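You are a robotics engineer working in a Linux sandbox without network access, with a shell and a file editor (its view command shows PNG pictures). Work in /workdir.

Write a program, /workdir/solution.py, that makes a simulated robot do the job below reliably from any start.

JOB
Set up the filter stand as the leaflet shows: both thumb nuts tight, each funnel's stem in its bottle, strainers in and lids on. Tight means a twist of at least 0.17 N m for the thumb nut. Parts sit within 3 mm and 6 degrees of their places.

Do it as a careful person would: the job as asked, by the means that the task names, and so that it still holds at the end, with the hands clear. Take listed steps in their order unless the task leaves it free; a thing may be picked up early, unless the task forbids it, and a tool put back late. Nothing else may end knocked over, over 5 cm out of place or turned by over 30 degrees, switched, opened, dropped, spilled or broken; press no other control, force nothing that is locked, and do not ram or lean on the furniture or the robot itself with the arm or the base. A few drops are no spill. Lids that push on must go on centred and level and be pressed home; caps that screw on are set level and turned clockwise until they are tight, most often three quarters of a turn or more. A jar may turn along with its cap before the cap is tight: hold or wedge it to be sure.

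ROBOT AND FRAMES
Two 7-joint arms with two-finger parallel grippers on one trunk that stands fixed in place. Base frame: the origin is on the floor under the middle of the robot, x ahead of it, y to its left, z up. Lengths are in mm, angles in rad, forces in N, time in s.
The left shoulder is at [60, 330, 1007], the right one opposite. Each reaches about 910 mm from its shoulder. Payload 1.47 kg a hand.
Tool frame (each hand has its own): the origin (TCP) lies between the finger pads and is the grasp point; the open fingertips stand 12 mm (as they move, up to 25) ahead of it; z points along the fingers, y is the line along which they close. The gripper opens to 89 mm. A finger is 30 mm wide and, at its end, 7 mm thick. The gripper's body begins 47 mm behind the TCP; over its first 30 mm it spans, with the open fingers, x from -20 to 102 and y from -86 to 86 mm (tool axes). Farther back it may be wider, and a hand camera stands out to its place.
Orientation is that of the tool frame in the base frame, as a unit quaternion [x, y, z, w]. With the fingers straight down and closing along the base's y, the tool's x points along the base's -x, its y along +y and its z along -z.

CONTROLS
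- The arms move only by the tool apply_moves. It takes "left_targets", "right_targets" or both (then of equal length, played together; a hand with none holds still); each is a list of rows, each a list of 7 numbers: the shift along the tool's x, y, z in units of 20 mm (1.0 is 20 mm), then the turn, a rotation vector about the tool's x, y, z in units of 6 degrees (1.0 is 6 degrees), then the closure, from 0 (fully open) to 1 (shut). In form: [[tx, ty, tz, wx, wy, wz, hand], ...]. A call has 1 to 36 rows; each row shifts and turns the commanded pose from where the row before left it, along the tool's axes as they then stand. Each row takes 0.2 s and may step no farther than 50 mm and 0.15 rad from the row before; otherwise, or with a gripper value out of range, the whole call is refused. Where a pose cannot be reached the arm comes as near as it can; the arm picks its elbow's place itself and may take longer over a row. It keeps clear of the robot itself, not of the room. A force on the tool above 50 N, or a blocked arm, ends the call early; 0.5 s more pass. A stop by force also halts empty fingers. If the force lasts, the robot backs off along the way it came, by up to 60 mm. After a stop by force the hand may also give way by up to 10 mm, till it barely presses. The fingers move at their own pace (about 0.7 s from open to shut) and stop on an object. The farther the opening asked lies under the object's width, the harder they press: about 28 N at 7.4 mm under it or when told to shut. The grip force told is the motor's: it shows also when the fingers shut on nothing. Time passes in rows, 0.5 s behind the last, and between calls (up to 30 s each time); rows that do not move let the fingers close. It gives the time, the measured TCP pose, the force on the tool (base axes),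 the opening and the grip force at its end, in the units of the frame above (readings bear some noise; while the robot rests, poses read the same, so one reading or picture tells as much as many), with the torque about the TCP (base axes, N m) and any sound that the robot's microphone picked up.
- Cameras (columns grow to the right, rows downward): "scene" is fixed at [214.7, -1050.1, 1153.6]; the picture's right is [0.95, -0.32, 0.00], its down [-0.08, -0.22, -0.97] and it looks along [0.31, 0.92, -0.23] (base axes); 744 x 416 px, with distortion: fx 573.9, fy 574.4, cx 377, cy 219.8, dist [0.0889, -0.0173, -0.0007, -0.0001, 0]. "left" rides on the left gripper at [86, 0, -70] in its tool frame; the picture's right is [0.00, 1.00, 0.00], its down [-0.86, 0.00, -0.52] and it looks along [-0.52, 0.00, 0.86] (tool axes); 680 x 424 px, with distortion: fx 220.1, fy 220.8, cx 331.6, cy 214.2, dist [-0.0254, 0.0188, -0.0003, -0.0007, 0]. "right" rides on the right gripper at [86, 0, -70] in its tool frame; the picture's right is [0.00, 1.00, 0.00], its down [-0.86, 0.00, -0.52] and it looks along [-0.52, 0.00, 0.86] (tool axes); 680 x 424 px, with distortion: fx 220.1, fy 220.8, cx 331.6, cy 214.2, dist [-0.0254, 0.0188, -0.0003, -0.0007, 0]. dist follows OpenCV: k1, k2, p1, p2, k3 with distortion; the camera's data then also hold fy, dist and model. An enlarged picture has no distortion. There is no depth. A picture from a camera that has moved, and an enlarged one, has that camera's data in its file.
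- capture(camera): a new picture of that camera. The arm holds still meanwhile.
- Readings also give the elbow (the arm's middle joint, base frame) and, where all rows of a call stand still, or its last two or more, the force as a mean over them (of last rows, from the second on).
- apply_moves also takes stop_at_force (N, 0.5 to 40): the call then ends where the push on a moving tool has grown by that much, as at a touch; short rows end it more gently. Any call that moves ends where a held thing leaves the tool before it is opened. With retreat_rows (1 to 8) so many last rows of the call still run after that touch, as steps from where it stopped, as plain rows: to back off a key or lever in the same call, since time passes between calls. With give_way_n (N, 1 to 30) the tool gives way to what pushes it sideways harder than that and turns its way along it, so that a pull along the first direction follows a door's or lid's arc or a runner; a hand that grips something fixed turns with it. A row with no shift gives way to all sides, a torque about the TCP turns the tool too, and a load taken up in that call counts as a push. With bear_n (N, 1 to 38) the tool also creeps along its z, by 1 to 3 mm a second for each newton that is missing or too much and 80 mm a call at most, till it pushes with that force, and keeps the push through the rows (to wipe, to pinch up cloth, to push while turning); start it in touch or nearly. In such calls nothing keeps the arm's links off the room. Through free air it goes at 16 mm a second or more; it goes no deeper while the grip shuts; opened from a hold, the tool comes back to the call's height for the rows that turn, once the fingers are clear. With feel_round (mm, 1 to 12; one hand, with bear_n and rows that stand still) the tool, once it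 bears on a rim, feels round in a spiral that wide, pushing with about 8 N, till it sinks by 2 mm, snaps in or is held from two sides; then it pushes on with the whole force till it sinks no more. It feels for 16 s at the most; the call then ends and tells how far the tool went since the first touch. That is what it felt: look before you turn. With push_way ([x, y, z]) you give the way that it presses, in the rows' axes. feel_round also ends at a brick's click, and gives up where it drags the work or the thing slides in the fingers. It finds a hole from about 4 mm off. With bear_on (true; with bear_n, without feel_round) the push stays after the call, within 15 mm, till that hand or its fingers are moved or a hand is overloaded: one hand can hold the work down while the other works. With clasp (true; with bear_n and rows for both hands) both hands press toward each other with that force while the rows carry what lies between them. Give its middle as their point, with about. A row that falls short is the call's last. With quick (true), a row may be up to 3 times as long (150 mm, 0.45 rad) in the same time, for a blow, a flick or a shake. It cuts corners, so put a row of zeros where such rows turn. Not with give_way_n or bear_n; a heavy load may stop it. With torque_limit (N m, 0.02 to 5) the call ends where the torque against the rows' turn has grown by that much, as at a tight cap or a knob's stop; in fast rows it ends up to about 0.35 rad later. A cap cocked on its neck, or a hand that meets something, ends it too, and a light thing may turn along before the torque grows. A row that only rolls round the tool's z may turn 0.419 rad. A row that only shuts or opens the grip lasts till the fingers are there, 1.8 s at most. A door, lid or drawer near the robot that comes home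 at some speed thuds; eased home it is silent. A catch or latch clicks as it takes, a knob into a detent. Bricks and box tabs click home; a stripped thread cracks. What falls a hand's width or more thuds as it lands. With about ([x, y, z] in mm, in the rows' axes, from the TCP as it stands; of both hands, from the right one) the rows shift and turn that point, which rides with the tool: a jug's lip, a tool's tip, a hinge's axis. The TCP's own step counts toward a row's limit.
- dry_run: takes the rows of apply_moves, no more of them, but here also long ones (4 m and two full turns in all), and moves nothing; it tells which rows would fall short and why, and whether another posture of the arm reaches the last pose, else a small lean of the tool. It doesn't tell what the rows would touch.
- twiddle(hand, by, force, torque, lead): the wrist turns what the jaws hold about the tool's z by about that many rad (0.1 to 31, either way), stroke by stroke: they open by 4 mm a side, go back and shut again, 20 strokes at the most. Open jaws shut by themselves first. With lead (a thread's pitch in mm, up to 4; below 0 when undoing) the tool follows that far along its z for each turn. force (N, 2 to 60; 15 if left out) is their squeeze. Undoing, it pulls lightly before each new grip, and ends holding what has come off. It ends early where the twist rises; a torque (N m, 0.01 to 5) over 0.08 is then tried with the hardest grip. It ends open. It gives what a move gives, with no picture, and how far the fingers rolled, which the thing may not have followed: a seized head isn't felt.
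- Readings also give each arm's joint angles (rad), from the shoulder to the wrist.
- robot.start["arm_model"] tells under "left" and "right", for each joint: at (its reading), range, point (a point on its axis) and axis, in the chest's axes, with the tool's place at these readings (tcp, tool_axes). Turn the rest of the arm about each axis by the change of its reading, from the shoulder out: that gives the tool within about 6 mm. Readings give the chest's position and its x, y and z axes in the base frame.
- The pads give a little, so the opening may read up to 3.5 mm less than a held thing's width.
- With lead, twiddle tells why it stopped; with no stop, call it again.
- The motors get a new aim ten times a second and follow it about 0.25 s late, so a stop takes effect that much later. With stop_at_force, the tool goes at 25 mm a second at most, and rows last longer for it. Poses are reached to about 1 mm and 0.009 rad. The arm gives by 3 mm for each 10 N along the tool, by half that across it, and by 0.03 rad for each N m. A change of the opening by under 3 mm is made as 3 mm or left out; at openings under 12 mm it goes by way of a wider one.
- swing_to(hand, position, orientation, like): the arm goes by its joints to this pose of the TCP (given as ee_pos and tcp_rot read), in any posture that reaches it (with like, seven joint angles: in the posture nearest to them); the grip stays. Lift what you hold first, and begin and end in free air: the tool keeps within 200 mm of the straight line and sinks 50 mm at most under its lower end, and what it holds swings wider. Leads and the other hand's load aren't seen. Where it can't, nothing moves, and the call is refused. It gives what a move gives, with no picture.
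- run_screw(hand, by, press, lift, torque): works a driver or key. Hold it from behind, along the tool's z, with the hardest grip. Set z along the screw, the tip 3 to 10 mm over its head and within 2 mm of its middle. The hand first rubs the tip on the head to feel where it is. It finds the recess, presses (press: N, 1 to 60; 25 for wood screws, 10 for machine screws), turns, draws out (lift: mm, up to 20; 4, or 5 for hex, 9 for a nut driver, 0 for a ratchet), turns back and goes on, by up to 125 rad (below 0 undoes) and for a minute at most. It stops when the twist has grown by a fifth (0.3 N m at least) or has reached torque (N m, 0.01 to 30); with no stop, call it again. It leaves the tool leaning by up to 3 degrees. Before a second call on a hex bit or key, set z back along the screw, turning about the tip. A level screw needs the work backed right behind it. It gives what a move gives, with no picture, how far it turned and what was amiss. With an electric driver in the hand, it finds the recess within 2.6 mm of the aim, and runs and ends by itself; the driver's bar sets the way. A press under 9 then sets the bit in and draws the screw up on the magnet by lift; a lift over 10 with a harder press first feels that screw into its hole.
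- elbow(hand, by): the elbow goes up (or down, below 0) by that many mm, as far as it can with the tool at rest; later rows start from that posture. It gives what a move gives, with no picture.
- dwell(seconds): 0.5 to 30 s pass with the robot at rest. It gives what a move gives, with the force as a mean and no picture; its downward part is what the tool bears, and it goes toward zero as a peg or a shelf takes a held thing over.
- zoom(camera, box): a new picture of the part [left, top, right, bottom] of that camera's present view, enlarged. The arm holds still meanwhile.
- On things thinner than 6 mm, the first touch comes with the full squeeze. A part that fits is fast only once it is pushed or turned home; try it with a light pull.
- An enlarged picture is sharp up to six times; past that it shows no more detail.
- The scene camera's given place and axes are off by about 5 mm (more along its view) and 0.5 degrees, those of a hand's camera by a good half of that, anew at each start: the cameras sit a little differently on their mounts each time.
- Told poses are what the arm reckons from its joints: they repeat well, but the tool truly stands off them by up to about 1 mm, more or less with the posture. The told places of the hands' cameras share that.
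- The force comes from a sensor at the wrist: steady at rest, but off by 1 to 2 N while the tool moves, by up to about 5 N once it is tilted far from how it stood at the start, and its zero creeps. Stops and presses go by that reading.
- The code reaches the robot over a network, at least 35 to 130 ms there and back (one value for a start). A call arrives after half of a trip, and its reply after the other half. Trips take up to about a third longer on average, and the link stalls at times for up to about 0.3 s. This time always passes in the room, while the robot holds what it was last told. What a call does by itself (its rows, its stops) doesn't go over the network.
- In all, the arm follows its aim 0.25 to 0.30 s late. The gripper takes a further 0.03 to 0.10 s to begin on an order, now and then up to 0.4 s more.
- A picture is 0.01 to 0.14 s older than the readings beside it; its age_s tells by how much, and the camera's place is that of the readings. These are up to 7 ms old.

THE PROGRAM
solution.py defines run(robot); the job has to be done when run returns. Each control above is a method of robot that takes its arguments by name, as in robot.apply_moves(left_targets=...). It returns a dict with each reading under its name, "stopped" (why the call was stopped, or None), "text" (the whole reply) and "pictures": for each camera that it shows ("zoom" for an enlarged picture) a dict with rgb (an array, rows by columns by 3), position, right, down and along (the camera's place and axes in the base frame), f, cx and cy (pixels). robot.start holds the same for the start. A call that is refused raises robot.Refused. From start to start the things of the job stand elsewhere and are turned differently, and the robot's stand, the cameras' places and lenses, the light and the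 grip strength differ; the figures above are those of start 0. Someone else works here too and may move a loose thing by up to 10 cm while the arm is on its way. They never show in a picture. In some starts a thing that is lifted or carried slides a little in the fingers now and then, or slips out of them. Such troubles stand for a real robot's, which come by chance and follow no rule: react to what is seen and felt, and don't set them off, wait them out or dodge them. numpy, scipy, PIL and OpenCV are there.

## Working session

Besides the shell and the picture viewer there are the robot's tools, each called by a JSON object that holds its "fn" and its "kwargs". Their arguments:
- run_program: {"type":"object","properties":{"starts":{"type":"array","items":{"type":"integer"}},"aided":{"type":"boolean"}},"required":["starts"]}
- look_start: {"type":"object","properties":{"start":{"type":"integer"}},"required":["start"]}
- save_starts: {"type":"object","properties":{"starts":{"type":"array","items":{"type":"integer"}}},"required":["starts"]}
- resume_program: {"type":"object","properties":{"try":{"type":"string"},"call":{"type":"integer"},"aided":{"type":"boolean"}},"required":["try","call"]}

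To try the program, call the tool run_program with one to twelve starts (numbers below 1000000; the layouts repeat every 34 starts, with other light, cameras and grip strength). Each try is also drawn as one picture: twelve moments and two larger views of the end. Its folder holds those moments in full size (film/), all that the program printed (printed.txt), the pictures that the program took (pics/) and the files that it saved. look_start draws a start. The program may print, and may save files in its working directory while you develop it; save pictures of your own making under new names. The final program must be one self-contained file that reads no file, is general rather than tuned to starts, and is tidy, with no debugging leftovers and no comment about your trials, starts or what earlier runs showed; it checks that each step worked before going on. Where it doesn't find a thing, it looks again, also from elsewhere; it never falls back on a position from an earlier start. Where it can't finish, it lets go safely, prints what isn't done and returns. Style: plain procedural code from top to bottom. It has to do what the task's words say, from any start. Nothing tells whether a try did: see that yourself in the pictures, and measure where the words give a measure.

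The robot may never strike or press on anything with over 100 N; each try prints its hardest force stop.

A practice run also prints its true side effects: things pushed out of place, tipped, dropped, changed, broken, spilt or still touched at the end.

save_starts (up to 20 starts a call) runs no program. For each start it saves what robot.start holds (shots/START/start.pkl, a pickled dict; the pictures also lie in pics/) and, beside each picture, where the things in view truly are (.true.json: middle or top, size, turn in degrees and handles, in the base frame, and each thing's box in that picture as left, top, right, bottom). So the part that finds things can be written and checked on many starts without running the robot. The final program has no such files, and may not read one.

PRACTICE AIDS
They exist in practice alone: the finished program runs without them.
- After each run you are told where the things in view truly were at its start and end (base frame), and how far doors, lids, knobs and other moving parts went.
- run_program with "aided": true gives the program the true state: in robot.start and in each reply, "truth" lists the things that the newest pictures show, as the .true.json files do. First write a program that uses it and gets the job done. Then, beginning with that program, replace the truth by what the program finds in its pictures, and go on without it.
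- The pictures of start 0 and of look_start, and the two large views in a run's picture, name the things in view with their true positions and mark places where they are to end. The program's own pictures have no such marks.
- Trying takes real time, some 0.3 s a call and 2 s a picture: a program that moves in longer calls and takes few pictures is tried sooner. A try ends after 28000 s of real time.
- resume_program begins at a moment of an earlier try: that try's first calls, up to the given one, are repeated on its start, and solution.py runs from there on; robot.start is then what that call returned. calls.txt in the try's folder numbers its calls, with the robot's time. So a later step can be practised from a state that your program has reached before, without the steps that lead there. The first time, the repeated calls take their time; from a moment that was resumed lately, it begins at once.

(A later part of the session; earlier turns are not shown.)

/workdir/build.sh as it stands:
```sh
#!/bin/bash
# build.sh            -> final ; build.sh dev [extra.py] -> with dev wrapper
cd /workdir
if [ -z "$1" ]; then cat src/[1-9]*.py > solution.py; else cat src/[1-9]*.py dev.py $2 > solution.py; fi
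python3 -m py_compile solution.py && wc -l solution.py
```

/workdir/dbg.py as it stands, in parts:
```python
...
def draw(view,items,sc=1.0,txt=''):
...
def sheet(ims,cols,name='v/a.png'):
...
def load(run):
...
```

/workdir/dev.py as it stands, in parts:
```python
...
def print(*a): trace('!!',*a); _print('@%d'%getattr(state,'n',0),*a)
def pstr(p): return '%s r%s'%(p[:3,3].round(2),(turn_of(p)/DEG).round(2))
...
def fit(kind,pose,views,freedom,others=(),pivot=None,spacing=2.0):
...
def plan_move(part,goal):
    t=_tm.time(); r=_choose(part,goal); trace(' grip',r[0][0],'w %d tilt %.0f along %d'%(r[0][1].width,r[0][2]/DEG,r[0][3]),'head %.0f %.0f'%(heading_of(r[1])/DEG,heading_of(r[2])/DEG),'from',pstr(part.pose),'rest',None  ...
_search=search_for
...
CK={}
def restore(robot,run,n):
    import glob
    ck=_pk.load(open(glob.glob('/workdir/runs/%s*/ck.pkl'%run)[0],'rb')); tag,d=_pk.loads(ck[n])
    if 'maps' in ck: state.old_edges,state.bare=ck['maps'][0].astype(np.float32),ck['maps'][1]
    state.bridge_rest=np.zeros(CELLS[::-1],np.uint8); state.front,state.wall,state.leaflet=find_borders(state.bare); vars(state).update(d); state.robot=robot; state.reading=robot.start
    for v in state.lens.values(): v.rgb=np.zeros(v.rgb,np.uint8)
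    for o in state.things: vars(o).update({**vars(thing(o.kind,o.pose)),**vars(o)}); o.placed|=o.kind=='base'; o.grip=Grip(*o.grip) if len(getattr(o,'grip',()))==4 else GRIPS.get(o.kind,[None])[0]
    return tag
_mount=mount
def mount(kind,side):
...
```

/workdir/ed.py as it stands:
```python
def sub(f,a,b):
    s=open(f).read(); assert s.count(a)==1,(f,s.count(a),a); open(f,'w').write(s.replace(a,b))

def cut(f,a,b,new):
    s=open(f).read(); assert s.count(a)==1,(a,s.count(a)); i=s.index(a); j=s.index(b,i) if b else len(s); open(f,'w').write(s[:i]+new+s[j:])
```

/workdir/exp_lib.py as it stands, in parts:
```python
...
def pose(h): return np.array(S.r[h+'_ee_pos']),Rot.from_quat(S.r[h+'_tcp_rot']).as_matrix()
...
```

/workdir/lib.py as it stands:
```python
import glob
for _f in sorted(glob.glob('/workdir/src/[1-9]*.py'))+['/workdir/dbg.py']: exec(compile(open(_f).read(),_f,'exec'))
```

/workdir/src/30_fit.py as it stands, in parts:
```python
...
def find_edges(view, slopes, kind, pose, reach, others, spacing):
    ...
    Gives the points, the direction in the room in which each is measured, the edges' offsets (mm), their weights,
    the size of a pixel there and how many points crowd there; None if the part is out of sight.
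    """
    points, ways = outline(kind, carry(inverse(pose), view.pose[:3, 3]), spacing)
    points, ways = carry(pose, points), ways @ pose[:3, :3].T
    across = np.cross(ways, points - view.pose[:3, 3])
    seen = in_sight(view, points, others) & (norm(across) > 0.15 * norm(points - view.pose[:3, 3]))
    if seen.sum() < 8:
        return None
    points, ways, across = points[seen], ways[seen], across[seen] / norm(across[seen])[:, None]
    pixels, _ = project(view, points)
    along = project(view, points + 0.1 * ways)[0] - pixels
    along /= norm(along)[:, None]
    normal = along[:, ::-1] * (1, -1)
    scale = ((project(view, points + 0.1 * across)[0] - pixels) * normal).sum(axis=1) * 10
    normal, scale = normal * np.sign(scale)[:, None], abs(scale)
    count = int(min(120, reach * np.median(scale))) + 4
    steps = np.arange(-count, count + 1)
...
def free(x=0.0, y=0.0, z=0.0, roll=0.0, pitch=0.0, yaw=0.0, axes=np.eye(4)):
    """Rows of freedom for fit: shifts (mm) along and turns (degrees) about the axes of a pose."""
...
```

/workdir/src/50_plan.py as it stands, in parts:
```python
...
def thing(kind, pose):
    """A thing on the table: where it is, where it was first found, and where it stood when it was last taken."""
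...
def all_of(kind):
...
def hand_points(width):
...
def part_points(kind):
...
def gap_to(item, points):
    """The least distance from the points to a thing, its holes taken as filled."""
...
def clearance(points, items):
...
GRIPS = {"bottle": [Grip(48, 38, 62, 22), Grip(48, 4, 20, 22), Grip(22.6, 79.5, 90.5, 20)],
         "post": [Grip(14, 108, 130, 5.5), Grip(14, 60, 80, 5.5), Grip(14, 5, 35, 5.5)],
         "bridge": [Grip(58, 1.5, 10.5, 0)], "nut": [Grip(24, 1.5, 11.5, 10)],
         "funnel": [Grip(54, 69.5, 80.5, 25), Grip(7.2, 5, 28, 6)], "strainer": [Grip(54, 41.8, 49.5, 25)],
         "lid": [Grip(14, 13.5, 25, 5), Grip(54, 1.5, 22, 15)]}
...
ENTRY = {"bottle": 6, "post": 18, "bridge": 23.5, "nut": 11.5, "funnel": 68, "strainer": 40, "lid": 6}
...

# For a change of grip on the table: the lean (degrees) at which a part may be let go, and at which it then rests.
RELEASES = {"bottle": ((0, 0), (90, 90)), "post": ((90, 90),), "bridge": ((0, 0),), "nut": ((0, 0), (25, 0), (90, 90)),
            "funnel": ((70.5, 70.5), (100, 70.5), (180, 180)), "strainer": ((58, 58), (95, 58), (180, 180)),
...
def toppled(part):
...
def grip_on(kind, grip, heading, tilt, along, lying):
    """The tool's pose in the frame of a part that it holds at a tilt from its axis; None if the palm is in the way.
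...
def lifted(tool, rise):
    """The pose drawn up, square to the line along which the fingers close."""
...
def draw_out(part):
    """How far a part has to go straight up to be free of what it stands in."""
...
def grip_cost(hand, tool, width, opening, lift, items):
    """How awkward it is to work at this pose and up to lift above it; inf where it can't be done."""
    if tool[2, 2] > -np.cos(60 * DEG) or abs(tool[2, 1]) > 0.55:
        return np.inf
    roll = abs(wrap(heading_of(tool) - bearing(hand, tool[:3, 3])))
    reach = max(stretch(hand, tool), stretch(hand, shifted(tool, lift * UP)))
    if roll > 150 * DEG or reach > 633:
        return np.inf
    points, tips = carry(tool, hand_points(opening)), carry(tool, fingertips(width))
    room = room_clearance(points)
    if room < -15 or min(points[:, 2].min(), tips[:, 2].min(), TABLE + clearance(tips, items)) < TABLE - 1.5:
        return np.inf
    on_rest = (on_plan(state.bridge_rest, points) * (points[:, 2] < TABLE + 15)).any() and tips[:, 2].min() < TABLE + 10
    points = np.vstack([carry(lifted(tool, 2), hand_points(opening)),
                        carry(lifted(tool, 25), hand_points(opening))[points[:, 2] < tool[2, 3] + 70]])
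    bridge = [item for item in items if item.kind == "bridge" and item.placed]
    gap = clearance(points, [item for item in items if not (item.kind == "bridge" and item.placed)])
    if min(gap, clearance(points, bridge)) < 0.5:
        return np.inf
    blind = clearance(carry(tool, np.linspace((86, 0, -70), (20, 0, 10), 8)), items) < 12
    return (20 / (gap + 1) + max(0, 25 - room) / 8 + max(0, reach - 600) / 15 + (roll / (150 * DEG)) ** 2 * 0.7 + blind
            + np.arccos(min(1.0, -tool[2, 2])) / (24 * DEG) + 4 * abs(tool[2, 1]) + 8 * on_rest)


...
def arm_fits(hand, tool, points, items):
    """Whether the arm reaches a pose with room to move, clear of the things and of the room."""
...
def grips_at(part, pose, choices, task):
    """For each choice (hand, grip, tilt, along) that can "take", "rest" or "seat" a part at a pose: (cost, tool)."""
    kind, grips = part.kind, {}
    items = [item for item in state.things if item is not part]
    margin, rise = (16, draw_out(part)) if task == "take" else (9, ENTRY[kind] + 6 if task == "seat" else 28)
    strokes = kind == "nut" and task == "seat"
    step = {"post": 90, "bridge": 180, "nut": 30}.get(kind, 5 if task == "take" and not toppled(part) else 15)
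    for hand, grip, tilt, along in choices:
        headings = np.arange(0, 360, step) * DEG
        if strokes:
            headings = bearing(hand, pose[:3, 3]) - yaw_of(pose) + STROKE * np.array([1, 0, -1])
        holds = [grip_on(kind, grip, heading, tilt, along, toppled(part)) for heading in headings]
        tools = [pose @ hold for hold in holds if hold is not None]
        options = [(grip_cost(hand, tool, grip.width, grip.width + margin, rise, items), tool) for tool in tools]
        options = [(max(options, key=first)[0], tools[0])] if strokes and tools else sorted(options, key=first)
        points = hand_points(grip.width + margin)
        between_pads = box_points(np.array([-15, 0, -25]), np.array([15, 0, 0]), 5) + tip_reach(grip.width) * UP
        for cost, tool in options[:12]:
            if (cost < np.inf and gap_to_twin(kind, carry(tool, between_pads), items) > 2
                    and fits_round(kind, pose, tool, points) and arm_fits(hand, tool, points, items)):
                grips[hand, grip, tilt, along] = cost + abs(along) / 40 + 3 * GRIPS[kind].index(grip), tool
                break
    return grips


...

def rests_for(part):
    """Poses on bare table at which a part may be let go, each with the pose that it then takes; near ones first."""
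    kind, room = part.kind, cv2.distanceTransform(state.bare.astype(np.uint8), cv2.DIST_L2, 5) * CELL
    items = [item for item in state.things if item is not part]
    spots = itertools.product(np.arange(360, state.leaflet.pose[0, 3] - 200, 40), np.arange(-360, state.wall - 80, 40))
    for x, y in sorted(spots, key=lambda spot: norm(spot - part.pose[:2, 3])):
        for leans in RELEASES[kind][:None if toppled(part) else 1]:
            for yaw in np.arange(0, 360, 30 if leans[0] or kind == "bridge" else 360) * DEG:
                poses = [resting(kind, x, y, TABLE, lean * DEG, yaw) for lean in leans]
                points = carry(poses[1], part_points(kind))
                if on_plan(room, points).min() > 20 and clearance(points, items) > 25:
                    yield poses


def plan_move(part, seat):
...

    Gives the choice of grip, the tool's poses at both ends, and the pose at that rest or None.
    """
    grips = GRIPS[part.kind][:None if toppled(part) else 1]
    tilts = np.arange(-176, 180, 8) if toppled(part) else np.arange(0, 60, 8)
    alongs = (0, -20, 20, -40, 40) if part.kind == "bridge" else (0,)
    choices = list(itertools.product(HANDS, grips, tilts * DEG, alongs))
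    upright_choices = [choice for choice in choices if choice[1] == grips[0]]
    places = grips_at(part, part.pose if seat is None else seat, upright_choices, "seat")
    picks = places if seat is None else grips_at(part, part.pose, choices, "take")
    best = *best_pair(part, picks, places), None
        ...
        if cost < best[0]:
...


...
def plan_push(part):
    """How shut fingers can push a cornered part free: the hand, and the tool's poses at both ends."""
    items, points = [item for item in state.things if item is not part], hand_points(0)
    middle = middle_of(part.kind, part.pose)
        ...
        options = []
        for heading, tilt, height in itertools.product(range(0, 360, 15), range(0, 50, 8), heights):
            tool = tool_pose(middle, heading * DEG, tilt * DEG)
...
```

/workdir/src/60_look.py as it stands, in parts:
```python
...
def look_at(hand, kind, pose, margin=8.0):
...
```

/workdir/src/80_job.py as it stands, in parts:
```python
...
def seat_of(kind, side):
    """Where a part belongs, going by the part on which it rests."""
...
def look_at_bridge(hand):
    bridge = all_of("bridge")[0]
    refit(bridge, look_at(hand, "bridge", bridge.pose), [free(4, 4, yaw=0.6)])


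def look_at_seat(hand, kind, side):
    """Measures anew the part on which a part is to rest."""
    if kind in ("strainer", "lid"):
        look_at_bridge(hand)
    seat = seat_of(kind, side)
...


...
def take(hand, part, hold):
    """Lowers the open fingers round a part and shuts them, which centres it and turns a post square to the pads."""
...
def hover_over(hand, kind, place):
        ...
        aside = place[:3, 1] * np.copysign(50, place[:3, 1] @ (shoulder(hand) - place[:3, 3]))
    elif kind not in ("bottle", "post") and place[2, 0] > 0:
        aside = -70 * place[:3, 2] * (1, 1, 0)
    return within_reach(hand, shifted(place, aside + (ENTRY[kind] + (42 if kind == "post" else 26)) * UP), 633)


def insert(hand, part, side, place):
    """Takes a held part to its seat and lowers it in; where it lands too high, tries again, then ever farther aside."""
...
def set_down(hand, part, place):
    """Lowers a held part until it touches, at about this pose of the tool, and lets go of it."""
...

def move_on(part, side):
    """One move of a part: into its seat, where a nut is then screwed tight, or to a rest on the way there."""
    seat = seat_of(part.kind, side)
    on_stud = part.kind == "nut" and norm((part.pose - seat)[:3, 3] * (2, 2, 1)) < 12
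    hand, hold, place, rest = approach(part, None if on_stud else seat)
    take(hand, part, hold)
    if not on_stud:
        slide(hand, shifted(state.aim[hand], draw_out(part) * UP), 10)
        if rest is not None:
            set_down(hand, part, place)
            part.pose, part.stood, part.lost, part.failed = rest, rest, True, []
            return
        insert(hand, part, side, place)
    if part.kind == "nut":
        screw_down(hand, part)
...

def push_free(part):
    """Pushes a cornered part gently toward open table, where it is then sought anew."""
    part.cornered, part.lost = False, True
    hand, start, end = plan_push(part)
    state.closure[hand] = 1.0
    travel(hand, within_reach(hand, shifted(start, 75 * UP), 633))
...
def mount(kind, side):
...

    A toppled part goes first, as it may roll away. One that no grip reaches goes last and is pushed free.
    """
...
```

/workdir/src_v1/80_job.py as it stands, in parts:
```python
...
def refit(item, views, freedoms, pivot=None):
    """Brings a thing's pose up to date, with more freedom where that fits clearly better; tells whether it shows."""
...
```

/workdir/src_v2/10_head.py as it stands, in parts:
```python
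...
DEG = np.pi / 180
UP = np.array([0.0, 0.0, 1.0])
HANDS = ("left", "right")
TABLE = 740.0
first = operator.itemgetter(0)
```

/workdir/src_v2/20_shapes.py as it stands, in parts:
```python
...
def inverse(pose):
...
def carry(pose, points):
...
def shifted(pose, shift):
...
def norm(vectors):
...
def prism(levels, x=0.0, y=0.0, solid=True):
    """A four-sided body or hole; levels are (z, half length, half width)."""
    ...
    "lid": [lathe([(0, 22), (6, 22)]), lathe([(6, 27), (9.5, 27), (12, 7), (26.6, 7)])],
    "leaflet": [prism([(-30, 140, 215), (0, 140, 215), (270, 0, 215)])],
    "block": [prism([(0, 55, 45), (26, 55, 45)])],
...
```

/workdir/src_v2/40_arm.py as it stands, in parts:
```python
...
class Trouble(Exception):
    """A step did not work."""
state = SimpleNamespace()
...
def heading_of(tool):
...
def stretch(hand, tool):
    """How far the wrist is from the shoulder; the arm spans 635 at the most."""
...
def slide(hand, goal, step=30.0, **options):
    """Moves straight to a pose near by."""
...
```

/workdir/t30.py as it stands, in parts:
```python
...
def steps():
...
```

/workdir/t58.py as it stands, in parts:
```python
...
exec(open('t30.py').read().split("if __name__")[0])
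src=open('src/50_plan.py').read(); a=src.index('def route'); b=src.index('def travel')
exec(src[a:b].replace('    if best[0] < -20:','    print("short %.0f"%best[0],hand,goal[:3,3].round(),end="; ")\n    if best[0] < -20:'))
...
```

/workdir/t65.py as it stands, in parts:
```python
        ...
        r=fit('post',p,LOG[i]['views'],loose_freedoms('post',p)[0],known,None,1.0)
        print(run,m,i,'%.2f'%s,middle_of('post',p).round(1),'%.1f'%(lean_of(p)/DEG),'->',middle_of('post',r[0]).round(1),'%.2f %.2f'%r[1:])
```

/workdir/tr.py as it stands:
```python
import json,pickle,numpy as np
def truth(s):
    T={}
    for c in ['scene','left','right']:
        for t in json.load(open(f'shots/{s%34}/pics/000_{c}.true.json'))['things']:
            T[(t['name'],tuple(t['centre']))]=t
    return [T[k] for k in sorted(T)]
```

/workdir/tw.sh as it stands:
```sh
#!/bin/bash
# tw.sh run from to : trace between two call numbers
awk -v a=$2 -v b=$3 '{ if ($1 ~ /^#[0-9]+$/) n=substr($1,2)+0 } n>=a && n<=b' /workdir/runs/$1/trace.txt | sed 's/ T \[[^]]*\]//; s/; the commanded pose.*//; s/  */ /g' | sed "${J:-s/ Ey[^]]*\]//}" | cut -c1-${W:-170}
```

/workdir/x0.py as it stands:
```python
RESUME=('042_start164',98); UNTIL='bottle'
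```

```bash
cd /workdir && python3 - <<'E'
from ed import sub
sub('src/50_plan.py','''    Gives the choice of grip, the tool's poses at both ends, and the pose at that rest or None.
    """''','''    Gives the choice of grip, the tool's poses at both ends, and the pose at that rest or None.
    On a standing part, a hand that leans toward its camera serves only to fetch it out of a corner.
    """''')
sub('src/50_plan.py','''np.arange(0, 60, 8)
''','''np.arange(-32, 60, 8)
''')
sub('src/50_plan.py','''    upright_choices = [choice for choice in choices if choice[1] == grips[0]]
    places = grips_at(part, part.pose if seat is None else seat, upright_choices, "seat")
''','''    final = [choice for choice in choices if choice[1] == grips[0] and (choice[2] >= 0 or toppled(part))]
    places = grips_at(part, part.pose if seat is None else seat, final, "seat")
''')
sub('src/50_plan.py','range(0, 50, 8), heights','range(-32, 50, 8), heights')
sub('src/80_job.py','''    refit(bridge, look_at(hand, "bridge", bridge.pose), [free(4, 4, yaw=0.6)])
''','''    refit(bridge, look_at(hand, "bridge", bridge.pose), [free(4, 4, yaw=0.6), free(9, 9, yaw=1.5)])
''')
sub('src/80_job.py','''    if kind in ("strainer", "lid"):
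        look_at_bridge(hand)''','''    if kind in ("nut", "strainer", "lid"):
        look_at_bridge(hand)''')
sub('src/80_job.py','''    elif kind not in ("bottle", "post") and place[2, 0] > 0:
        aside = -70 * place[:3, 2] * (1, 1, 0)
''','''    elif kind not in ("bottle", "post"):
        aside = -(70 * (place[2, 0] > 0) * place[:3, 2] + 10 * (kind == "nut") * place[:3, 0]) * (1, 1, 0)
''')
E
cat t50.py; echo ----; cat t49.py; echo ---; cat t30.py
```

```text
# plan drawings of samples
import sys; ids=eval(sys.argv[1]); sys.argv=['x','0/1','none']
exec(open('t49.py').read().split("if __name__=='__main__':\n  for")[0])
def plot(part,txt,extra=()):
    im=np.full((200,200,3),255,np.uint8); c=middle_of(part.kind,part.pose)[:2]
    f=lambda P:np.c_[100-(P[:,1]-c[1])*0.6,100-(P[:,0]-c[0])*0.6].astype(np.int32)
    for t in sorted(state.things,key=lambda t:t.pose[2,3]+height_of(t.kind)):
        h=min(1,(t.pose[2,3]+height_of(t.kind)-TABLE)/170); cv2.fillPoly(im,[cv2.convexHull(f(carry(t.pose,part_points(t.kind))))],(0,0,255) if t is part else (int(220-200*h),)*3)
    for P in extra: cv2.polylines(im,[cv2.convexHull(f(P))],True,(255,0,0),1)
    cv2.line(im,*map(tuple,f(carry(state.leaflet.pose,[(-140,-215,0),(-140,215,0)])).tolist()),(0,160,0)); cv2.line(im,*map(tuple,f(np.array([[0,state.wall],[1200,state.wall]])).tolist()),(0,160,0))
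    cv2.putText(im,'%s %d,%d'%(txt,*c),(2,194),0,0.4,(255,0,0)); cv2.rectangle(im,(0,0),(199,199),0); return im
if __name__=='__main__':
    ims=[]
    for i in ids:
        if S[i][1] in('nut','post'): continue
        part,seat=load_sample(i); ims.append(plot(part,'%d %s'%(i,part.kind[:3])))
    sheet(ims,7)
----
# pick coverage on drop samples: t49.py part/parts kinds [file with overrides]
exec(open('t30.py').read().split("if __name__")[0])
import collections
S=pickle.load(open('drops.pkl','rb')); a,b=map(int,sys.argv[1].split('/')); kinds=sys.argv[2].split(','); C=collections.Counter(); F=[]; cur=None
if len(sys.argv)>3: exec(sys.argv[3])
only=set(eval(sys.argv[4])) if len(sys.argv)>4 else None
def load_sample(i):
    global cur
    s,k,p,home,seat,items,_=S[i]
    if s!=cur: setup(s); cur=s
    part=thing(k,home); part.pose=p; state.things=items+[part]; return part,seat
def picks_for(part):
    grips = GRIPS[part.kind][:None if toppled(part) else 1]
    tilts = np.arange(-176, 180, 8) if toppled(part) else np.arange(0, 60, 8)
    return grips_at(part,part.pose,list(itertools.product(HANDS,grips,tilts*DEG,(0,))),'take')
if __name__=='__main__':
  for i in range(a,len(S),b):
    if S[i][1] not in kinds or (only and i not in only): continue
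    part,seat=load_sample(i); ok=bool(picks_for(part)); key=(part.kind,round(lean_of(part.pose)/DEG)); C[key+('n',)]+=1
    if not ok: C[key+('fail',)]+=1; F.append(i)
  print(sorted(C.items()),F,'%.0fs'%time.process_time())
---
# offline planning (grips + routes) on layouts; optional toppled samples
exec(open('/workdir/lib.py').read())
from tr import truth
import sys
exec(open('dev.py').read().split('NAMES=')[1].split('_run=')[0].join(['NAMES=','']))
def setup(s):
    begin(SimpleNamespace(start=pickle.load(open('shots/%d/start.pkl'%s,'rb'))))
    T=truth(s); T=T if isinstance(T,list) else list(T.values()); state.things=true_things(T); state.surveyed=True
    state.reading=dict(state.reading)
    front=min(t.pose[0,3] for t in state.things)-55
    X=CORNER[0]+CELL*np.arange(CELLS[0])[None]; Y=CORNER[1]+CELL*np.arange(CELLS[1])[:,None]
    state.bare=(X>front)&(Y>-350); state.bridge_rest=np.zeros(state.bare.shape,np.uint8)
    b=all_of('bridge')[0].pose; state.bare&=np.hypot(X-b[0,3],Y-b[1,3])>75
    state.bare=LEAF[s%34][0]; state.front,state.wall,state.leaflet=find_borders(state.bare)
LEAF=pickle.load(open('leaf.pkl','rb'))
def put(hand,tool,w,joints=None):
    state.aim[hand]=tool; state.reading[hand+'_joint angles']=posture(hand,tool) if joints is None else joints; state.reading[hand+'_gripper_width']=w; state.closure[hand]=closure_for(w)
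STAT=[]
def go(hand,goal):
    t=time.time()
    try: up,over,down,stops=route(hand,goal)
    except Trouble: return '!'
    q=postures_along(hand,stops[-1],down)[-1] if stops else postures_along(hand,joints_of(hand),up+over+down)[-1]
    put(hand,goal,width_of(hand),q); STAT.append((time.time()-t,over[-1][2,3]))
    return str(len(stops)) if stops else '-'
PARK={'left':tool_pose((480,300,1400),0,70*DEG),'right':tool_pose((420,-470,1100),0)}
def simulate(part,ch,pick,place,rest):
    hand=ch[0]; part.grip=ch[1]; kind=part.kind; r=''
    if state.busy!=hand:
        r+='p'+go(state.busy,PARK[state.busy]); state.busy=hand
    state.reading[hand+'_gripper_width']=part.grip.width+16; state.closure[hand]=closure_for(part.grip.width+16)
    r+=go(hand,within_reach(hand,lifted(pick,rise_over(part,pick)+25),633))
    put(hand,shifted(pick,draw_out(part)*UP),part.grip.width,follow(hand,joints_of(hand),shifted(pick,draw_out(part)*UP),6)); part.in_hand=inverse(pick)@part.pose; state.held[hand]=part
    r+=go(hand,within_reach(hand,hover_over(hand,kind,place) if rest is None else lifted(place,30),633)); state.held[hand]=None
    return r
def steps():
    far=1 if all_of('base')[0].pose[0,0]>0 else -1
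    for kind in ("bottle", "post", "bridge", "nut", "funnel", "strainer", "lid"):
        for o in (1,-1)[:COUNTS[kind]]:
            side=o*far; seat=seat_of(kind,side); c=[i for i in all_of(kind) if not i.placed]
            part=min(c,key=lambda item: norm((item.pose - seat)[:2, 3])) if c else thing(kind,seat)
            if not c: state.things.append(part)
            else: yield part,seat
            part.pose=seat; part.placed=True; part.side=side
if __name__=='__main__':
  for s in eval(sys.argv[1]):
    setup(s); out=[]; t0=time.time()
    for h in HANDS: put(h,PARK[h],88)
    for part,seat in steps():
        try:
            ch,pick,place,rest=plan_move(part,seat); r=simulate(part,ch,pick,place,rest)
            h=ch[0]; up=lifted(place,30+26); up=within_reach(h,up,633); put(h,up,part.grip.width+9,follow(h,joints_of(h),up,6))
            out.append('%s:%s%d%s%s%s'%(part.kind[:2],ch[0][0],round(ch[2]/DEG),'/%d'%ch[3] if ch[3] else '','R' if rest is not None else '',r))
        except Trouble as e: out.append(part.kind+':FAIL')
    print(s,*out,'%.0fs'%(time.time()-t0),flush=True)
  print('route time',np.mean([a for a,b in STAT]),max(a for a,b in STAT))
```

```bash
cd /workdir && cat > t66.py <<'E'
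from lib import *
import sys,pickle,glob,collections
src=open('dev.py').read(); exec(src[src.index('def restore'):src.index('_mount=mount')].replace('_pk','pickle'))
print(restore(SimpleNamespace(start={}),'054_start180',199))
part=[s for s in all_of('nut') if not s.placed][0]; seat=seat_of('nut',1)
for k in range(2):
    t=time.time(); ch,pick,place,rest=plan_move(part,seat)
    print(ch[0],ch[1],'tilt %.0f'%(ch[2]/DEG),'head %.0f'%(heading_of(pick)/DEG),pick[:3,3].round(),'rest',rest is not None and rest[:3,3].round(),'%.0fs'%(time.time()-t))
    if k==0:
        t=time.time(); h,a,b=plan_push(part); print('push',h,pstr(a),(b-a)[:3,3].round(),'%.0fs'%(time.time()-t))
    if rest is None: break
    part.pose=rest
LOG,_=load('054_start176')
for i in (94,118):
    e=LOG[i]; br=[o for o in e['others'] if o.kind=='bridge'][0]; others=[o for o in e['others'] if o is not br]+[SimpleNamespace(kind='post',pose=e['start'])]
    for f in (free(4,4,yaw=.6),free(9,9,yaw=1.5)):
        p,s,w=fit('bridge',br.pose,e['views'],f,others); q=p@inverse(br.pose)@e['start']
        p2,s2,w2=fit('post',q,e['views'],free(4,4),[o if o is not br else SimpleNamespace(kind='bridge',pose=p) for o in e['others']],spacing=1.0)
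        print(i,(q-e['start'])[:3,3].round(1),'%.2f %.2f'%(s,w),'post',p2[:3,3].round(1),(p2-q)[:3,3].round(1),'%.2f %.2f'%(s2,w2))
E
python3 t66.py; (python3 t30.py 'range(0,34,2)' > a.out &  python3 t30.py 'range(1,34,2)' > b.out; wait); cat a.out b.out | grep -c FAIL; cat a.out b.out | grep '!\|FAIL\|R\|route'
```

```text
('search', 'nut')
0
route time 0.12389034747140582 0.9945993423461914
route time 0.09919308746616122 0.47780513763427734Traceback (most recent call last):
  File "/workdir/t66.py", line 7, in <module>
    t=time.time(); ch,pick,place,rest=plan_move(part,seat)
                                      ~~~~~~~~~^^^^^^^^^^^
  File "/workdir/src/50_plan.py", line 347, in plan_move
    raise Trouble(f"no grip reaches the {part.kind} and its place")
lib.Trouble: no grip reaches the nut and its place
```

```bash
cd /workdir && cat > t67.py <<'E'
from lib import *
import sys,pickle,glob,collections
src=open('dev.py').read(); exec(src[src.index('def restore'):src.index('_mount=mount')].replace('_pk','pickle'))
print(restore(SimpleNamespace(start={}),'054_start180',199))
part=[s for s in all_of('nut') if not s.placed][0]
items=[i for i in state.things if i is not part]; grip=GRIPS['nut'][0]
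for tilt in np.arange(-32,1,8):
    row=[]
    for h in np.arange(0,360,15):
        hold=grip_on('nut',grip,h*DEG,tilt*DEG,0,False)
        if hold is None: continue
        tool=part.pose@hold
        pts=np.vstack([carry(lifted(tool,r),hand_points(40)) for r in (2,25)])
        g={i.kind[:3]:round(gap_to(i,pts)) for i in items if gap_to(i,pts)<0.5}
        if len(g)<2: row.append((int(h),g,[(round(grip_cost(hand,tool,24,40,18,items),1),int(stretch(hand,tool)),bool(arm_fits(hand,tool,hand_points(40),items))) for hand in HANDS]))
    print(tilt,row)
E
python3 t67.py
```

```text
('search', 'nut')
-32 [(270, {'fun': -6}, [(inf, 573, True), (inf, 562, True)])]
-24 [(255, {'fun': -8}, [(inf, 529, True), (inf, 558, True)]), (270, {'fun': -6}, [(inf, 555, True), (inf, 577, True)])]
-16 [(255, {'fun': -3}, [(inf, 521, True), (inf, 582, True)]), (270, {'fun': -1}, [(inf, 539, True), (inf, 594, True)])]
-8 [(255, {'fun': -6}, [(inf, 515, True), (inf, 608, True)]), (270, {'fun': -2}, [(inf, 524, True), (inf, 614, True)])]
0 [(255, {'bri': -6}, [(inf, 510, True), (inf, 636, True)]), (270, {'bri': -6}, [(inf, 510, True), (inf, 636, True)]), (285, {'bri': -6}, [(inf, 510, True), (inf, 636, True)])]
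```

```bash
cd /workdir && python3 - <<'E'
from ed import sub
sub('src/50_plan.py','''    step = {"post": 90, "bridge": 180, "nut": 30}.get(kind, 5 if task == "take" and not toppled(part) else 15)
''','''    steps = {"post": 90, "bridge": 180, "nut": 30 if pose[2, 3] > TABLE + 20 else 5}
    step = steps.get(kind, 5 if task == "take" and not toppled(part) else 15)
''')
E
python3 t66.py
```

```text
('search', 'nut')
left Grip(width=24, low=1.5, high=11.5, room=10) tilt 8 head 80 [603. 125. 771.] rest False 2sTraceback (most recent call last):
  File "/workdir/t66.py", line 10, in <module>
    t=time.time(); h,a,b=plan_push(part); print('push',h,pstr(a),(b-a)[:3,3].round(),'%.0fs'%(time.time()-t))
                         ~~~~~~~~~^^^^^^
  File "/workdir/src/50_plan.py", line 385, in plan_push
    raise Trouble(f"the {part.kind} cannot be pushed free")
lib.Trouble: the nut cannot be pushed free
```

```bash
cd /workdir && python3 - <<'E'
from ed import sub
sub('src/20_shapes.py','''    "leaflet": [''','''    "room under the bridge": [prism([(-152, 106, 29), (0, 106, 29)])],
    "leaflet": [''')
sub('src/50_plan.py','''    if min(gap, clearance(points, bridge)) < 0.5:
''','''    roofed = [thing("room under the bridge", item.pose) for item in bridge]
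    if min(gap, clearance(points, bridge)) < 0.5 or clearance(points, roofed) < 4:
''')
E
sed -i 's/^        t=time.time(); h,a,b=plan_push.*/        pass/' t66.py; python3 t66.py
```

```text
('search', 'nut')Traceback (most recent call last):
  File "/workdir/t66.py", line 7, in <module>
    t=time.time(); ch,pick,place,rest=plan_move(part,seat)
                                      ~~~~~~~~~^^^^^^^^^^^
  File "/workdir/src/50_plan.py", line 349, in plan_move
    raise Trouble(f"no grip reaches the {part.kind} and its place")
lib.Trouble: no grip reaches the nut and its place
```

```bash
cd /workdir && sed -i 's/for h in np.arange(0,360,15)/for h in np.arange(265,295,5)/; s/if len(g)<2: //; s/if gap_to(i,pts)<0.5}/if gap_to(i,pts)<5}/' t67.py && python3 t67.py
```

```text
('search', 'nut')
-32 [(265, {'bas': 5, 'fun': -6}, [(inf, 562, True), (inf, 553, True)]), (270, {'bas': 3, 'fun': -6}, [(inf, 573, True), (inf, 562, True)]), (275, {'bas': 0, 'fun': -6}, [(inf, 584, True), (inf, 571, True)]), (280, {'bas': -2, 'fun': -6}, [(inf, 594, True), (inf, 581, True)]), (285, {'bas': -2, 'fun': -7}, [(inf, 603, True), (inf, 592, True)]), (290, {'bas': -2, 'fun': -10}, [(inf, 612, True), (inf, 603, True)])]
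-24 [(265, {'fun': -6}, [(inf, 547, True), (inf, 570, True)]), (270, {'bas': 3, 'fun': -6}, [(inf, 555, True), (inf, 577, True)]), (275, {'bas': 1, 'fun': -6}, [(inf, 564, True), (inf, 584, True)]), (280, {'bas': -1, 'fun': -6}, [(inf, 572, True), (inf, 592, True)]), (285, {'bas': -3, 'fun': -6}, [(inf, 579, True), (inf, 600, True)]), (290, {'bas': -4, 'fun': -9}, [(inf, 586, True), (inf, 608, True)])]
-16 [(265, {'fun': -2}, [(inf, 533, True), (inf, 590, True)]), (270, {'bas': 4, 'fun': -1}, [(inf, 539, True), (inf, 594, True)]), (275, {'bas': 2, 'fun': -3}, [(inf, 544, True), (inf, 599, True)]), (280, {'bas': 0, 'fun': -5}, [(inf, 550, True), (inf, 604, True)]), (285, {'bas': -2, 'fun': -6}, [(inf, 555, True), (inf, 610, True)]), (290, {'bas': -4, 'fun': -6}, [(inf, 560, True), (inf, 615, True)])]
-8 [(265, {'bri': 4, 'fun': -4}, [(inf, 521, True), (inf, 612, True)]), (270, {'bri': 2, 'fun': -2}, [(inf, 524, True), (inf, 614, True)]), (275, {'bas': 4, 'bri': 1, 'fun': 3}, [(inf, 526, True), (inf, 617, True)]), (280, {'bas': 2, 'bri': 0, 'fun': 1}, [(inf, 529, True), (inf, 619, True)]), (285, {'bas': 0, 'bri': -1, 'fun': -3}, [(inf, 532, True), (inf, 622, True)]), (290, {'bas': -2, 'bri': -1, 'fun': -5}, [(inf, 534, True), (inf, 625, True)])]
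0 [(265, {'bri': -6, 'fun': 4}, [(inf, 510, True), (inf, 636, True)]), (270, {'bri': -6, 'fun': 4}, [(inf, 510, True), (inf, 636, True)]), (275, {'bri': -6, 'fun': 4}, [(inf, 510, True), (inf, 636, True)]), (280, {'bas': 4, 'bri': -6}, [(inf, 510, True), (inf, 636, True)]), (285, {'bas': 2, 'bri': -6, 'bot': 3, 'fun': 4}, [(inf, 510, True), (inf, 636, True)]), (290, {'bas': 0, 'bri': -6, 'bot': -1, 'fun': -1}, [(inf, 510, True), (inf, 636, True)])]
```

```bash
cd /workdir && python3 - <<'E'
from ed import sub
sub('src/50_plan.py','''# For a change of grip on the table: the lean (degrees) at which a part may be let go, and at which it then rests.
''','''# For a change of grip on a toppled part: the lean (degrees) at which it may be let go, and at which it then rests.
''')
sub('src/50_plan.py','''def rests_for(part):
''','''def rests_for(part, gap=25):
''')
sub('src/50_plan.py','''RELEASES[kind][:None if toppled(part) else 1]:''','''RELEASES[kind] if toppled(part) else [(0, 0)]:''')
sub('src/50_plan.py','''clearance(points, items) > 25:''','''clearance(points, items) > gap:''')
sub('src/50_plan.py','''the hand, and the tool's poses at both ends."""
    items, points''','''the hand and the tool's poses at both ends, or None."""
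    items, points''')
sub('src/50_plan.py','''    raise Trouble(f"the {part.kind} cannot be pushed free")
''','''    return None
''')
sub('src/80_job.py','''def move_on(part, side):
    """One move of a part: into its seat, where a nut is then screwed tight, or to a rest on the way there."""
    seat = seat_of(part.kind, side)
    on_stud = part.kind == "nut" and norm((part.pose - seat)[:3, 3] * (2, 2, 1)) < 12
    hand, hold, place, rest = approach(part, None if on_stud else seat)
    take(hand, part, hold)
    if not on_stud:
        slide(hand, shifted(state.aim[hand], draw_out(part) * UP), 10)
        if rest is not None:
            set_down(hand, part, place)
            part.pose, part.stood, part.lost, part.failed = rest, rest, True, []
            return
        insert(hand, part, side, place)
''','''def lift(hand, part):
    slide(hand, shifted(state.aim[hand], draw_out(part) * UP), 10)


def put_to_rest(hand, part, place, rest):
    """Carries a part that was just taken to a rest on the table, where it is then sought anew."""
    lift(hand, part)
    set_down(hand, part, place)
    part.pose, part.stood, part.lost, part.failed = rest, rest, True, []


def move_on(part, side):
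    """One move of a part: into its seat, where a nut is then screwed tight, or to a rest on the way there."""
    seat = seat_of(part.kind, side)
    on_stud = part.kind == "nut" and norm((part.pose - seat)[:3, 3] * (2, 2, 1)) < 12
    hand, hold, place, rest = approach(part, None if on_stud else seat)
    take(hand, part, hold)
    if rest is not None:
        put_to_rest(hand, part, place, rest)
        return
    if not on_stud:
        lift(hand, part)
        insert(hand, part, side, place)
''')
sub('src/80_job.py','''def push_free(part):
    """Pushes a cornered part gently toward open table, where it is then sought anew."""
    part.cornered, part.lost = False, True
    hand, start, end = plan_push(part)
''','''def make_room(part):
    """Sets the loose part that stands nearest to a cornered one aside, on open table."""
    points = carry(part.pose, part_points(part.kind))
    loose = [item for item in state.things if item.kind in ENTRY and not item.placed and item is not part]
    other = min(loose, key=lambda item: gap_to(item, points), default=None)
    rests = rests_for(other, 70) if other and gap_to(other, points) < 110 else ()
    spot = next((rest for _, rest in rests if norm((rest - part.pose)[:2, 3]) > 180), None)
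    if spot is None:
        raise Trouble(f"there is no room to get at the {part.kind}")
    hand, hold, place, rest = approach(other, spot)
    take(hand, other, hold)
    put_to_rest(hand, other, place, spot if rest is None else rest)


def free_from_corner(part):
    """Pushes a cornered part gently toward open table or else makes room round it; it is then sought anew."""
    part.cornered, part.lost, push = False, True, plan_push(part)
    if push is None:
        make_room(part)
        return
    hand, start, end = push
''')
sub('src/80_job.py','''                push_free(part)
''','''                free_from_corner(part)
''')
sub('src/80_job.py','''One that no grip reaches goes last and is pushed free.''','''One that no grip reaches goes last and is freed first.''')
E
cat > t66.py <<'E'
from lib import *
import sys,pickle,glob,collections
src=open('dev.py').read(); exec(src[src.index('def restore'):src.index('_mount=mount')].replace('_pk','pickle'))
print(restore(SimpleNamespace(start={}),'054_start180',199))
part=[s for s in all_of('nut') if not s.placed][0]; seat=seat_of('nut',1)
def show(part,seat):
    t=time.time(); ch,pick,place,rest=plan_move(part,seat)
    print(part.kind,ch[0],ch[1],'tilt %.0f'%(ch[2]/DEG),'head %.0f'%(heading_of(pick)/DEG),pick[:3,3].round(),place[:3,3].round(),'rest',rest is not None and rest[:3,3].round(),'%.0fs'%(time.time()-t)); return ch[0],None,place,rest
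t=time.time(); print(plan_push(part),time.time()-t)
approach=show; take=lambda *a:0
def put_to_rest(h,o,p,r): o.pose=r
make_room(part)
for k in range(2):
    rest=show(part,seat)[3]
    if rest is None: break
    part.pose=rest
LOG,_=load('054_start176')
for i in (94,118):
    e=LOG[i]; br=[o for o in e['others'] if o.kind=='bridge'][0]; others=[o for o in e['others'] if o is not br]+[SimpleNamespace(kind='post',pose=e['start'])]
    for f in (free(4,4,yaw=.6),free(9,9,yaw=1.5)):
        p,s,w=fit('bridge',br.pose,e['views'],f,others); q=p@inverse(br.pose)@e['start']
        p2,s2,w2=fit('post',q,e['views'],free(4,4),[o if o is not br else SimpleNamespace(kind='bridge',pose=p) for o in e['others']],spacing=1.0)
        print(i,(q-e['start'])[:3,3].round(1),'%.2f %.2f'%(s,w),'post',p2[:3,3].round(1),(p2-q)[:3,3].round(1),'%.2f %.2f'%(s2,w2))
E
python3 t66.py; cat rs.sh
```

```text
('search', 'nut')
None 27.339123725891113
#!/bin/bash
# rs.sh run n [until] [extras]: build a resume program
echo "RESUME=('$1',$2); UNTIL='${3:-lid}'" > /workdir/x0.py; /workdir/build.sh dev "${4-xq.py} x5.py x0.py"Traceback (most recent call last):
  File "/workdir/t66.py", line 12, in <module>
    make_room(part)
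    ~~~~~~~~~^^^^^^
  File "/workdir/src/80_job.py", line 329, in make_room
    hand, hold, place, rest = approach(other, spot)
                              ~~~~~~~~^^^^^^^^^^^^^
  File "/workdir/src/80_job.py", line 93, in approach
    travel(hand, within_reach(hand, lifted(pick, rise_over(part, pick) + 25), 633))
    ~~~~~~^^^^^^^^^^^^^^^^^^^^^^^^^^^^^^^^^^^^^^^^^^^^^^^^^^^^^^^^^^^^^^^^^^^^^^^^^
  File "/workdir/src/50_plan.py", line 161, in travel
    up, over, down, stops = route(hand, goal)
                            ~~~~~^^^^^^^^^^^^
  File "/workdir/src/50_plan.py", line 123, in route
    points = np.vstack([hand_points(width)[::3] for width in (width_of(hand), 88.8 * (1 - state.closure[hand]))])
                                                              ~~~~~~~~^^^^^^
  File "/workdir/src/40_arm.py", line 28, in width_of
    return state.reading[hand + "_gripper_width"]
           ~~~~~~~~~~~~~^^^^^^^^^^^^^^^^^^^^^^^^^
KeyError: 'left_gripper_width'
```

```bash
cd /workdir && sed -i '1s/.*/exec(open("lib.py").read())/; /plan_push/d' t66.py && python3 t66.py; cat x5.py
```

```text
('search', 'nut')
funnel left Grip(width=54, low=69.5, high=80.5, room=25) tilt 0 head -35 [557.  64. 831.] [520. -40. 831.] rest False 3s
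nut right Grip(width=24, low=1.5, high=11.5, room=10) tilt 48 head 85 [603. 119. 772.] [531. 199. 934.] rest False 2s
94 [-0.8 -4.3  0. ] 0.55 0.39 post [592.8  -4.6 746. ] [-0.7  0.8  0. ] 0.43 0.12
94 [-0.8 -4.3  0. ] 0.55 0.39 post [592.8  -4.6 746. ] [-0.7  0.8  0. ] 0.43 0.12
118 [-1.7 -5.9 -0. ] 0.28 0.20 post [593.   -4.4 746. ] [ 0.1 -2.   0. ] 0.36 0.09
118 [-1.1 -9.   0. ] 0.52 0.36 post [593.   -4.4 746. ] [-0.5  1.1  0. ] 0.32 0.10

def run(robot):
    try:
        _print(restore(robot,*RESUME))
        for o in state.things:
            o.failed=[]
            if o.placed and o.kind=='bridge': o.pose=upright(*o.pose[:2,3],892.5,yaw_of(o.pose))
        far = 1 if all_of("base")[0].pose[0, 0] > 0 else -1
        for kind in ("bottle", "post", "bridge", "nut", "funnel", "strainer", "lid"):
            for order in (1, -1)[:COUNTS[kind]]:
                if any(o.placed and o.side==order*far for o in all_of(kind)): continue
                try: mount(kind,order*far)
                except Trouble as t: print('FAILED',t); return
            if kind==UNTIL: break
        park(state.busy); print('done')
    finally: dump()
```

```bash
cd /workdir && ./rs.sh 054_start180 199 funnel
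```

```text
2005 solution.py
```

{"fn": "resume_program", "kwargs": {"try": "054_start180", "call": 199}}

```text
start 180: the program ran to its end; ended at 504 s after 131 calls; force stops 0; side effects: none; picture: runs/055_start180/film.png
truly, at the start (base frame, mm): filter stand base middle [617.0, 200.0, 752.0], turned 176.0 degrees; funnel bridge middle [422.0, 21.0, 755.0], turned -83.0 degrees; square post middle [665.0, -75.0, 831.0], turned -52.0 degrees; catch bottle middle [703.0, 73.0, 786.0], turned -146.0 degrees; plastic funnel middle [783.0, 375.0, 781.0], turned 132.0 degrees; cone strainer middle [572.0, 534.0, 765.0], turned 134.0 degrees; strainer lid middle [457.0, 367.0, 754.0], turned 73.0 degrees; square post middle [702.0, -122.0, 831.0], turned -52.0 degrees; catch bottle middle [499.0, -169.0, 786.0], turned 8.0 degrees; plastic funnel middle [556.0, 64.0, 781.0], turned -27.0 degrees; cone strainer middle [567.0, 324.0, 803.0], turned -87.0 degrees; strainer lid middle [425.0, 278.0, 754.0], turned -98.0 degrees; thumb nut middle [628.0, -104.0, 772.0], turned -52.0 degrees; thumb nut middle [665.0, -151.0, 772.0], turned -52.0 degrees; funnel rack middle [605.0, 366.0, 779.0], turned -87.0 degrees; bridge rest middle [450.0, 100.0, 745.0], turned -90.0 degrees
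truly, at the end (base frame, mm): filter stand base middle [617.0, 200.0, 752.0], turned 176.0 degrees; funnel bridge middle [618.0, 200.0, 899.0], turned -4.0 degrees; square post middle [705.0, 194.0, 831.0], turned -5.0 degrees; catch bottle middle [653.0, 197.0, 804.0], turned -94.0 degrees; plastic funnel middle [653.0, 198.0, 878.0], turned 124.0 degrees; cone strainer middle [572.0, 534.0, 765.0], turned 134.0 degrees; strainer lid middle [457.0, 367.0, 754.0], turned 73.0 degrees; square post middle [529.0, 207.0, 831.0], turned -4.0 degrees; catch bottle middle [581.0, 203.0, 804.0], turned 54.0 degrees; plastic funnel middle [581.0, 202.0, 878.0], turned 11.0 degrees; cone strainer middle [567.0, 324.0, 803.0], turned -87.0 degrees; strainer lid middle [425.0, 278.0, 754.0], turned -98.0 degrees; thumb nut middle [705.0, 193.0, 919.0], turned 33.0 degrees; thumb nut middle [529.0, 207.0, 911.0], turned 110.0 degrees; tube connector middle [420.0, -363.0, 746.0], turned 180.0 degrees; amber feed bottle middle [625.0, -435.0, 795.0], turned -90.0 degrees
('search', 'nut')
@203 found nut [603. 126. 749.] lean 1
@203 With a nut: no grip reaches the nut and its place.
@207 found nut [603. 126. 749.] lean 2
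@233 found funnel [518. -37. 782.] lean 1
@243 found nut [603. 126. 750.] lean 2
@330 done
```

```bash
cd /workdir && ./tw.sh 055_start180 243 275 | cut -c1-200; grep -n "fit.* nut" runs/055_start180/trace.txt | cut -c1-60
```

```text
 #244 389s travel l 2 [523.2, 196.9, 1060.2] F [0.1, -0.1, -0.2] w 88.6 0.0 
 #245 391s swing l 0 [518.3, 287.5, 1255.4] F [0.1, 0.1, -0.3] w 88.6 0.0 
 #246 392s swing l 0 [494.5, 283.1, 1394.8] F [0.0, 0.2, -0.4] w 88.6 0.0 
 #247 393s travel l 2 [479.2, 300.8, 1400.1] F [0.2, 0.2, -0.5] w 88.6 0.1 
 #248 395s travel r 2 [420.6, -470.6, 1099.9] F [0.2, -0.3, -0.3] w 40.0 0.0 
 #249 396s swing r 0 [607.5, -179.5, 1023.4] F [0.8, -1.0, -0.3] w 40.0 0.0 
 #250 398s swing r 0 [604.3, 118.9, 886.1] F [0.9, -0.9, 0.4] w 40.0 0.1 
 #251 400s travel r 5 [605.5, 118.3, 810.6] F [0.7, -1.2, 0.0] w 40.0 0.1 
 fit12 @252 seen_loose nut [603.23 125.36 743.01] r[ 0.32 1.93 -0.03] d [ 0. -1. 0.] s 0.56 w 0.33
 fit13 @252 seen_loose nut [602.78 124.96 741.75] r[-1.52 3.73 0.02] d [-0.4 -1.4 -1.3] s 0.63 w 0.37
 #253 401s take r 2 [605.2, 117.3, 790.9] F [0.8, -0.8, -0.1] w 40.0 0.0 
 #254 403s take r 5 [604.2, 117.9, 772.6] F [0.8, -1.1, 0.2] w 40.0 0.0 
 fit14 @255 seen_loose nut [603.16 125.29 743.01] r[ 0.32 1.93 -0.03] d [-0.1 -0.1 0. ] s 0.51 w 0.28
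 fit15 @255 seen_loose nut [603.49 125.22 741.51] r[-0.1 0.04 -0.04] d [ 0.3 -0.1 -1.5] s 0.63 w 0.35
 #256 404s settle r 2 [604.0, 117.8, 772.4] F [1.0, -1.0, 0.1] w 40.0 0.1 
 #257 405s settle r 2 [602.9, 118.1, 772.6] F [0.7, -1.1, 0.2] w 40.0 0.2 
 #258 407s set_opening r 4 [602.6, 117.4, 772.5] F [0.9, -1.1, 0.1] w 24.5 17.0 
 #259 408s lift r 3 [602.7, 117.5, 790.6] F [0.8, -1.1, -0.2] w 24.5 16.7 
 #260 411s travel r 9 [534.3, 139.6, 971.1] F [0.9, -1.3, 0.0] w 24.5 16.8 
 fit16 @261 look_in_hand nut [534.34 146.61 939.93] r[-0.43 -2.05 8.58] d [ 0.3 -0.8 -0.2] s 0.60 w 0.34
 fit17 @261 look_in_hand nut [534.38 146.61 939.92] r[-0.47 -2.25 8.78] d [ 0.3 -0.8 -0.2] s 0.61 w 0.34
 fit18 @261 look_in_hand nut [534.39 146.6 939.83] r[-0.52 -2.27 8.78] d [ 0.3 -0.9 9.7] s 0.60 w 0.34
 fit19 @261 look_in_hand nut [534.39 146.6 939.77] r[-0.51 -2.29 8.78] d [ 0.3 -0.9 19.6] s 0.60 w 0.34
 inhand [-0.65 0.15 -0.42] [-0.27 -0.28 0. ]
 fit20 @262 look_at_bridge bridge [618.63 199.46 892.5 ] r[ 0. 0. -4.37] d [ 2. -0.1 0. ] s 0.57 w 0.54
 fit21 @262 look_at_bridge bridge [618.63 199.46 892.5 ] r[ 0. 0. -4.37] d [ 2. -0.1 0. ] s 0.57 w 0.54
 fit22 @263 look_at_seat post [529.88 206.53 746. ] r[ 0. 0. -4.34] d [-2.3 0.5 0. ] s 0.42 w 0.12
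 fit23 @263 look_at_seat post [529.88 206.53 746. ] r[ 0. 0. -4.34] d [-2.3 0.5 0. ] s 0.42 w 0.12
 #264 413s insert r 3 [530.6, 199.7, 967.6] F [0.7, -1.4, 0.3] w 24.5 16.3 
 #265 414s settle r 2 [531.2, 199.6, 951.5] F [0.6, -1.1, 0.1] w 24.5 17.0 
 #266 416s insert r 7 [531.5, 199.2, 941.5] F [0.6, -1.2, 0.0] w 24.5 16.8 
 depth [ 0.47 -0.3 5.86]
 #267 417s settle r 2 [531.5, 199.2, 941.6] F [0.6, -1.1, 0.4] w 24.5 17.0 
 #268 418s set_opening r 3 [531.5, 199.2, 941.6] F [0.7, -1.1, 0.2] w 33.5 0.0 
 #269 420s let_go r 3 [532.9, 198.9, 957.6] F [0.6, -1.1, 0.2] w 33.5 0.1 
===== funnel -1 @269 real 451 cpu 46 rss 159
 grip left w 54 tilt 16 along 0 head 5 -4 from [784.4 375.15 740. ] r[0. 0. 0.] rest None 1.0s
 #270 422s travel r 3 [532.2, 199.0, 966.6] F [0.8, -1.3, 0.0] w 33.5 0.0 
 #271 424s swing r 0 [589.7, -150.3, 1053.3] F [0.7, -0.9, -0.5] w 33.5 0.1 
 #272 425s swing r 0 [419.2, -470.4, 1100.0] F [0.2, -0.3, -0.6] w 33.5 0.1 
 #273 426s travel r 2 [420.4, -469.3, 1099.9] F [0.3, -0.3, -0.6] w 33.5 0.1 
 #274 428s travel l 2 [480.0, 301.2, 1399.9] F [0.0, 0.2, -0.5] w 69.5 0.0 
 #275 430s swing l 0 [659.9, 444.7, 1259.4] F [0.0, 0.3, -0.1] w 69.5 0.1 
67:  fit12 @252 seen_loose nut [603.23 125.36 743.01] r[ 0.3
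68:  fit13 @252 seen_loose nut [602.78 124.96 741.75] r[-1.5
71:  fit14 @255 seen_loose nut [603.16 125.29 743.01] r[ 0.3
72:  fit15 @255 seen_loose nut [603.49 125.22 741.51] r[-0.1
78:  fit16 @261 look_in_hand nut [534.34 146.61 939.93] r[-0
79:  fit17 @261 look_in_hand nut [534.38 146.61 939.92] r[-0
80:  fit18 @261 look_in_hand nut [534.39 146.6  939.83] r[-0
81:  fit19 @261 look_in_hand nut [534.39 146.6  939.77] r[-0
```

```bash
cd /workdir && cat > t68.py <<'E'
from lib import *
A,_=load('055_start180'); B,_=load('054_start180')
ims=[]
for L,i in ((A,12),(A,14),(A,16),(B,100),(B,102),(B,96)):
    e=L[i]; ims.append(draw(e['views'][-1],[],0.7,'%d %s'%(i,e['kind'])))
sheet(ims,3)
E
python3 t68.py; grep "look_in_hand nut" runs/054_start180/trace.txt | cut -c1-40; grep -o '"name": "thumb nut"[^}]*}' shots/0/pics/*scene*.true.json | head -2;  ls shots/0 shots/0/pics; ls runs/055_start180
```

```text
  fit94 @165 look_in_hand nut [699.1  18
  fit95 @165 look_in_hand nut [699.09 18
  fit96 @165 look_in_hand nut [699.08 18
  fit97 @165 look_in_hand nut [701.05 18
"name": "thumb nut", "centre": [716.0, -263.0, 772.0], "size": [25.0, 25.0, 13.0], "yaw": -95.0, "tilt": 0, "foot_top_z": [766.0, 779.0], "box": [502, 308, 518, 321]}
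"name": "thumb nut", "centre": [710.0, -323.0, 772.0], "size": [25.0, 25.0, 13.0], "yaw": -95.0, "tilt": 0, "foot_top_z": [766.0, 779.0], "box": [519, 322, 536, 336]}
shots/0:
pics
start.pkl

shots/0/pics:
000_left.json
000_left.png
000_left.true.json
000_right.json
000_right.png
000_right.true.json
000_scene.json
000_scene.png
000_scene.true.json
calls.txt
ck.pkl
film
film.png
log.pkl
pics
printed.txt
solution.py
trace.txt
```

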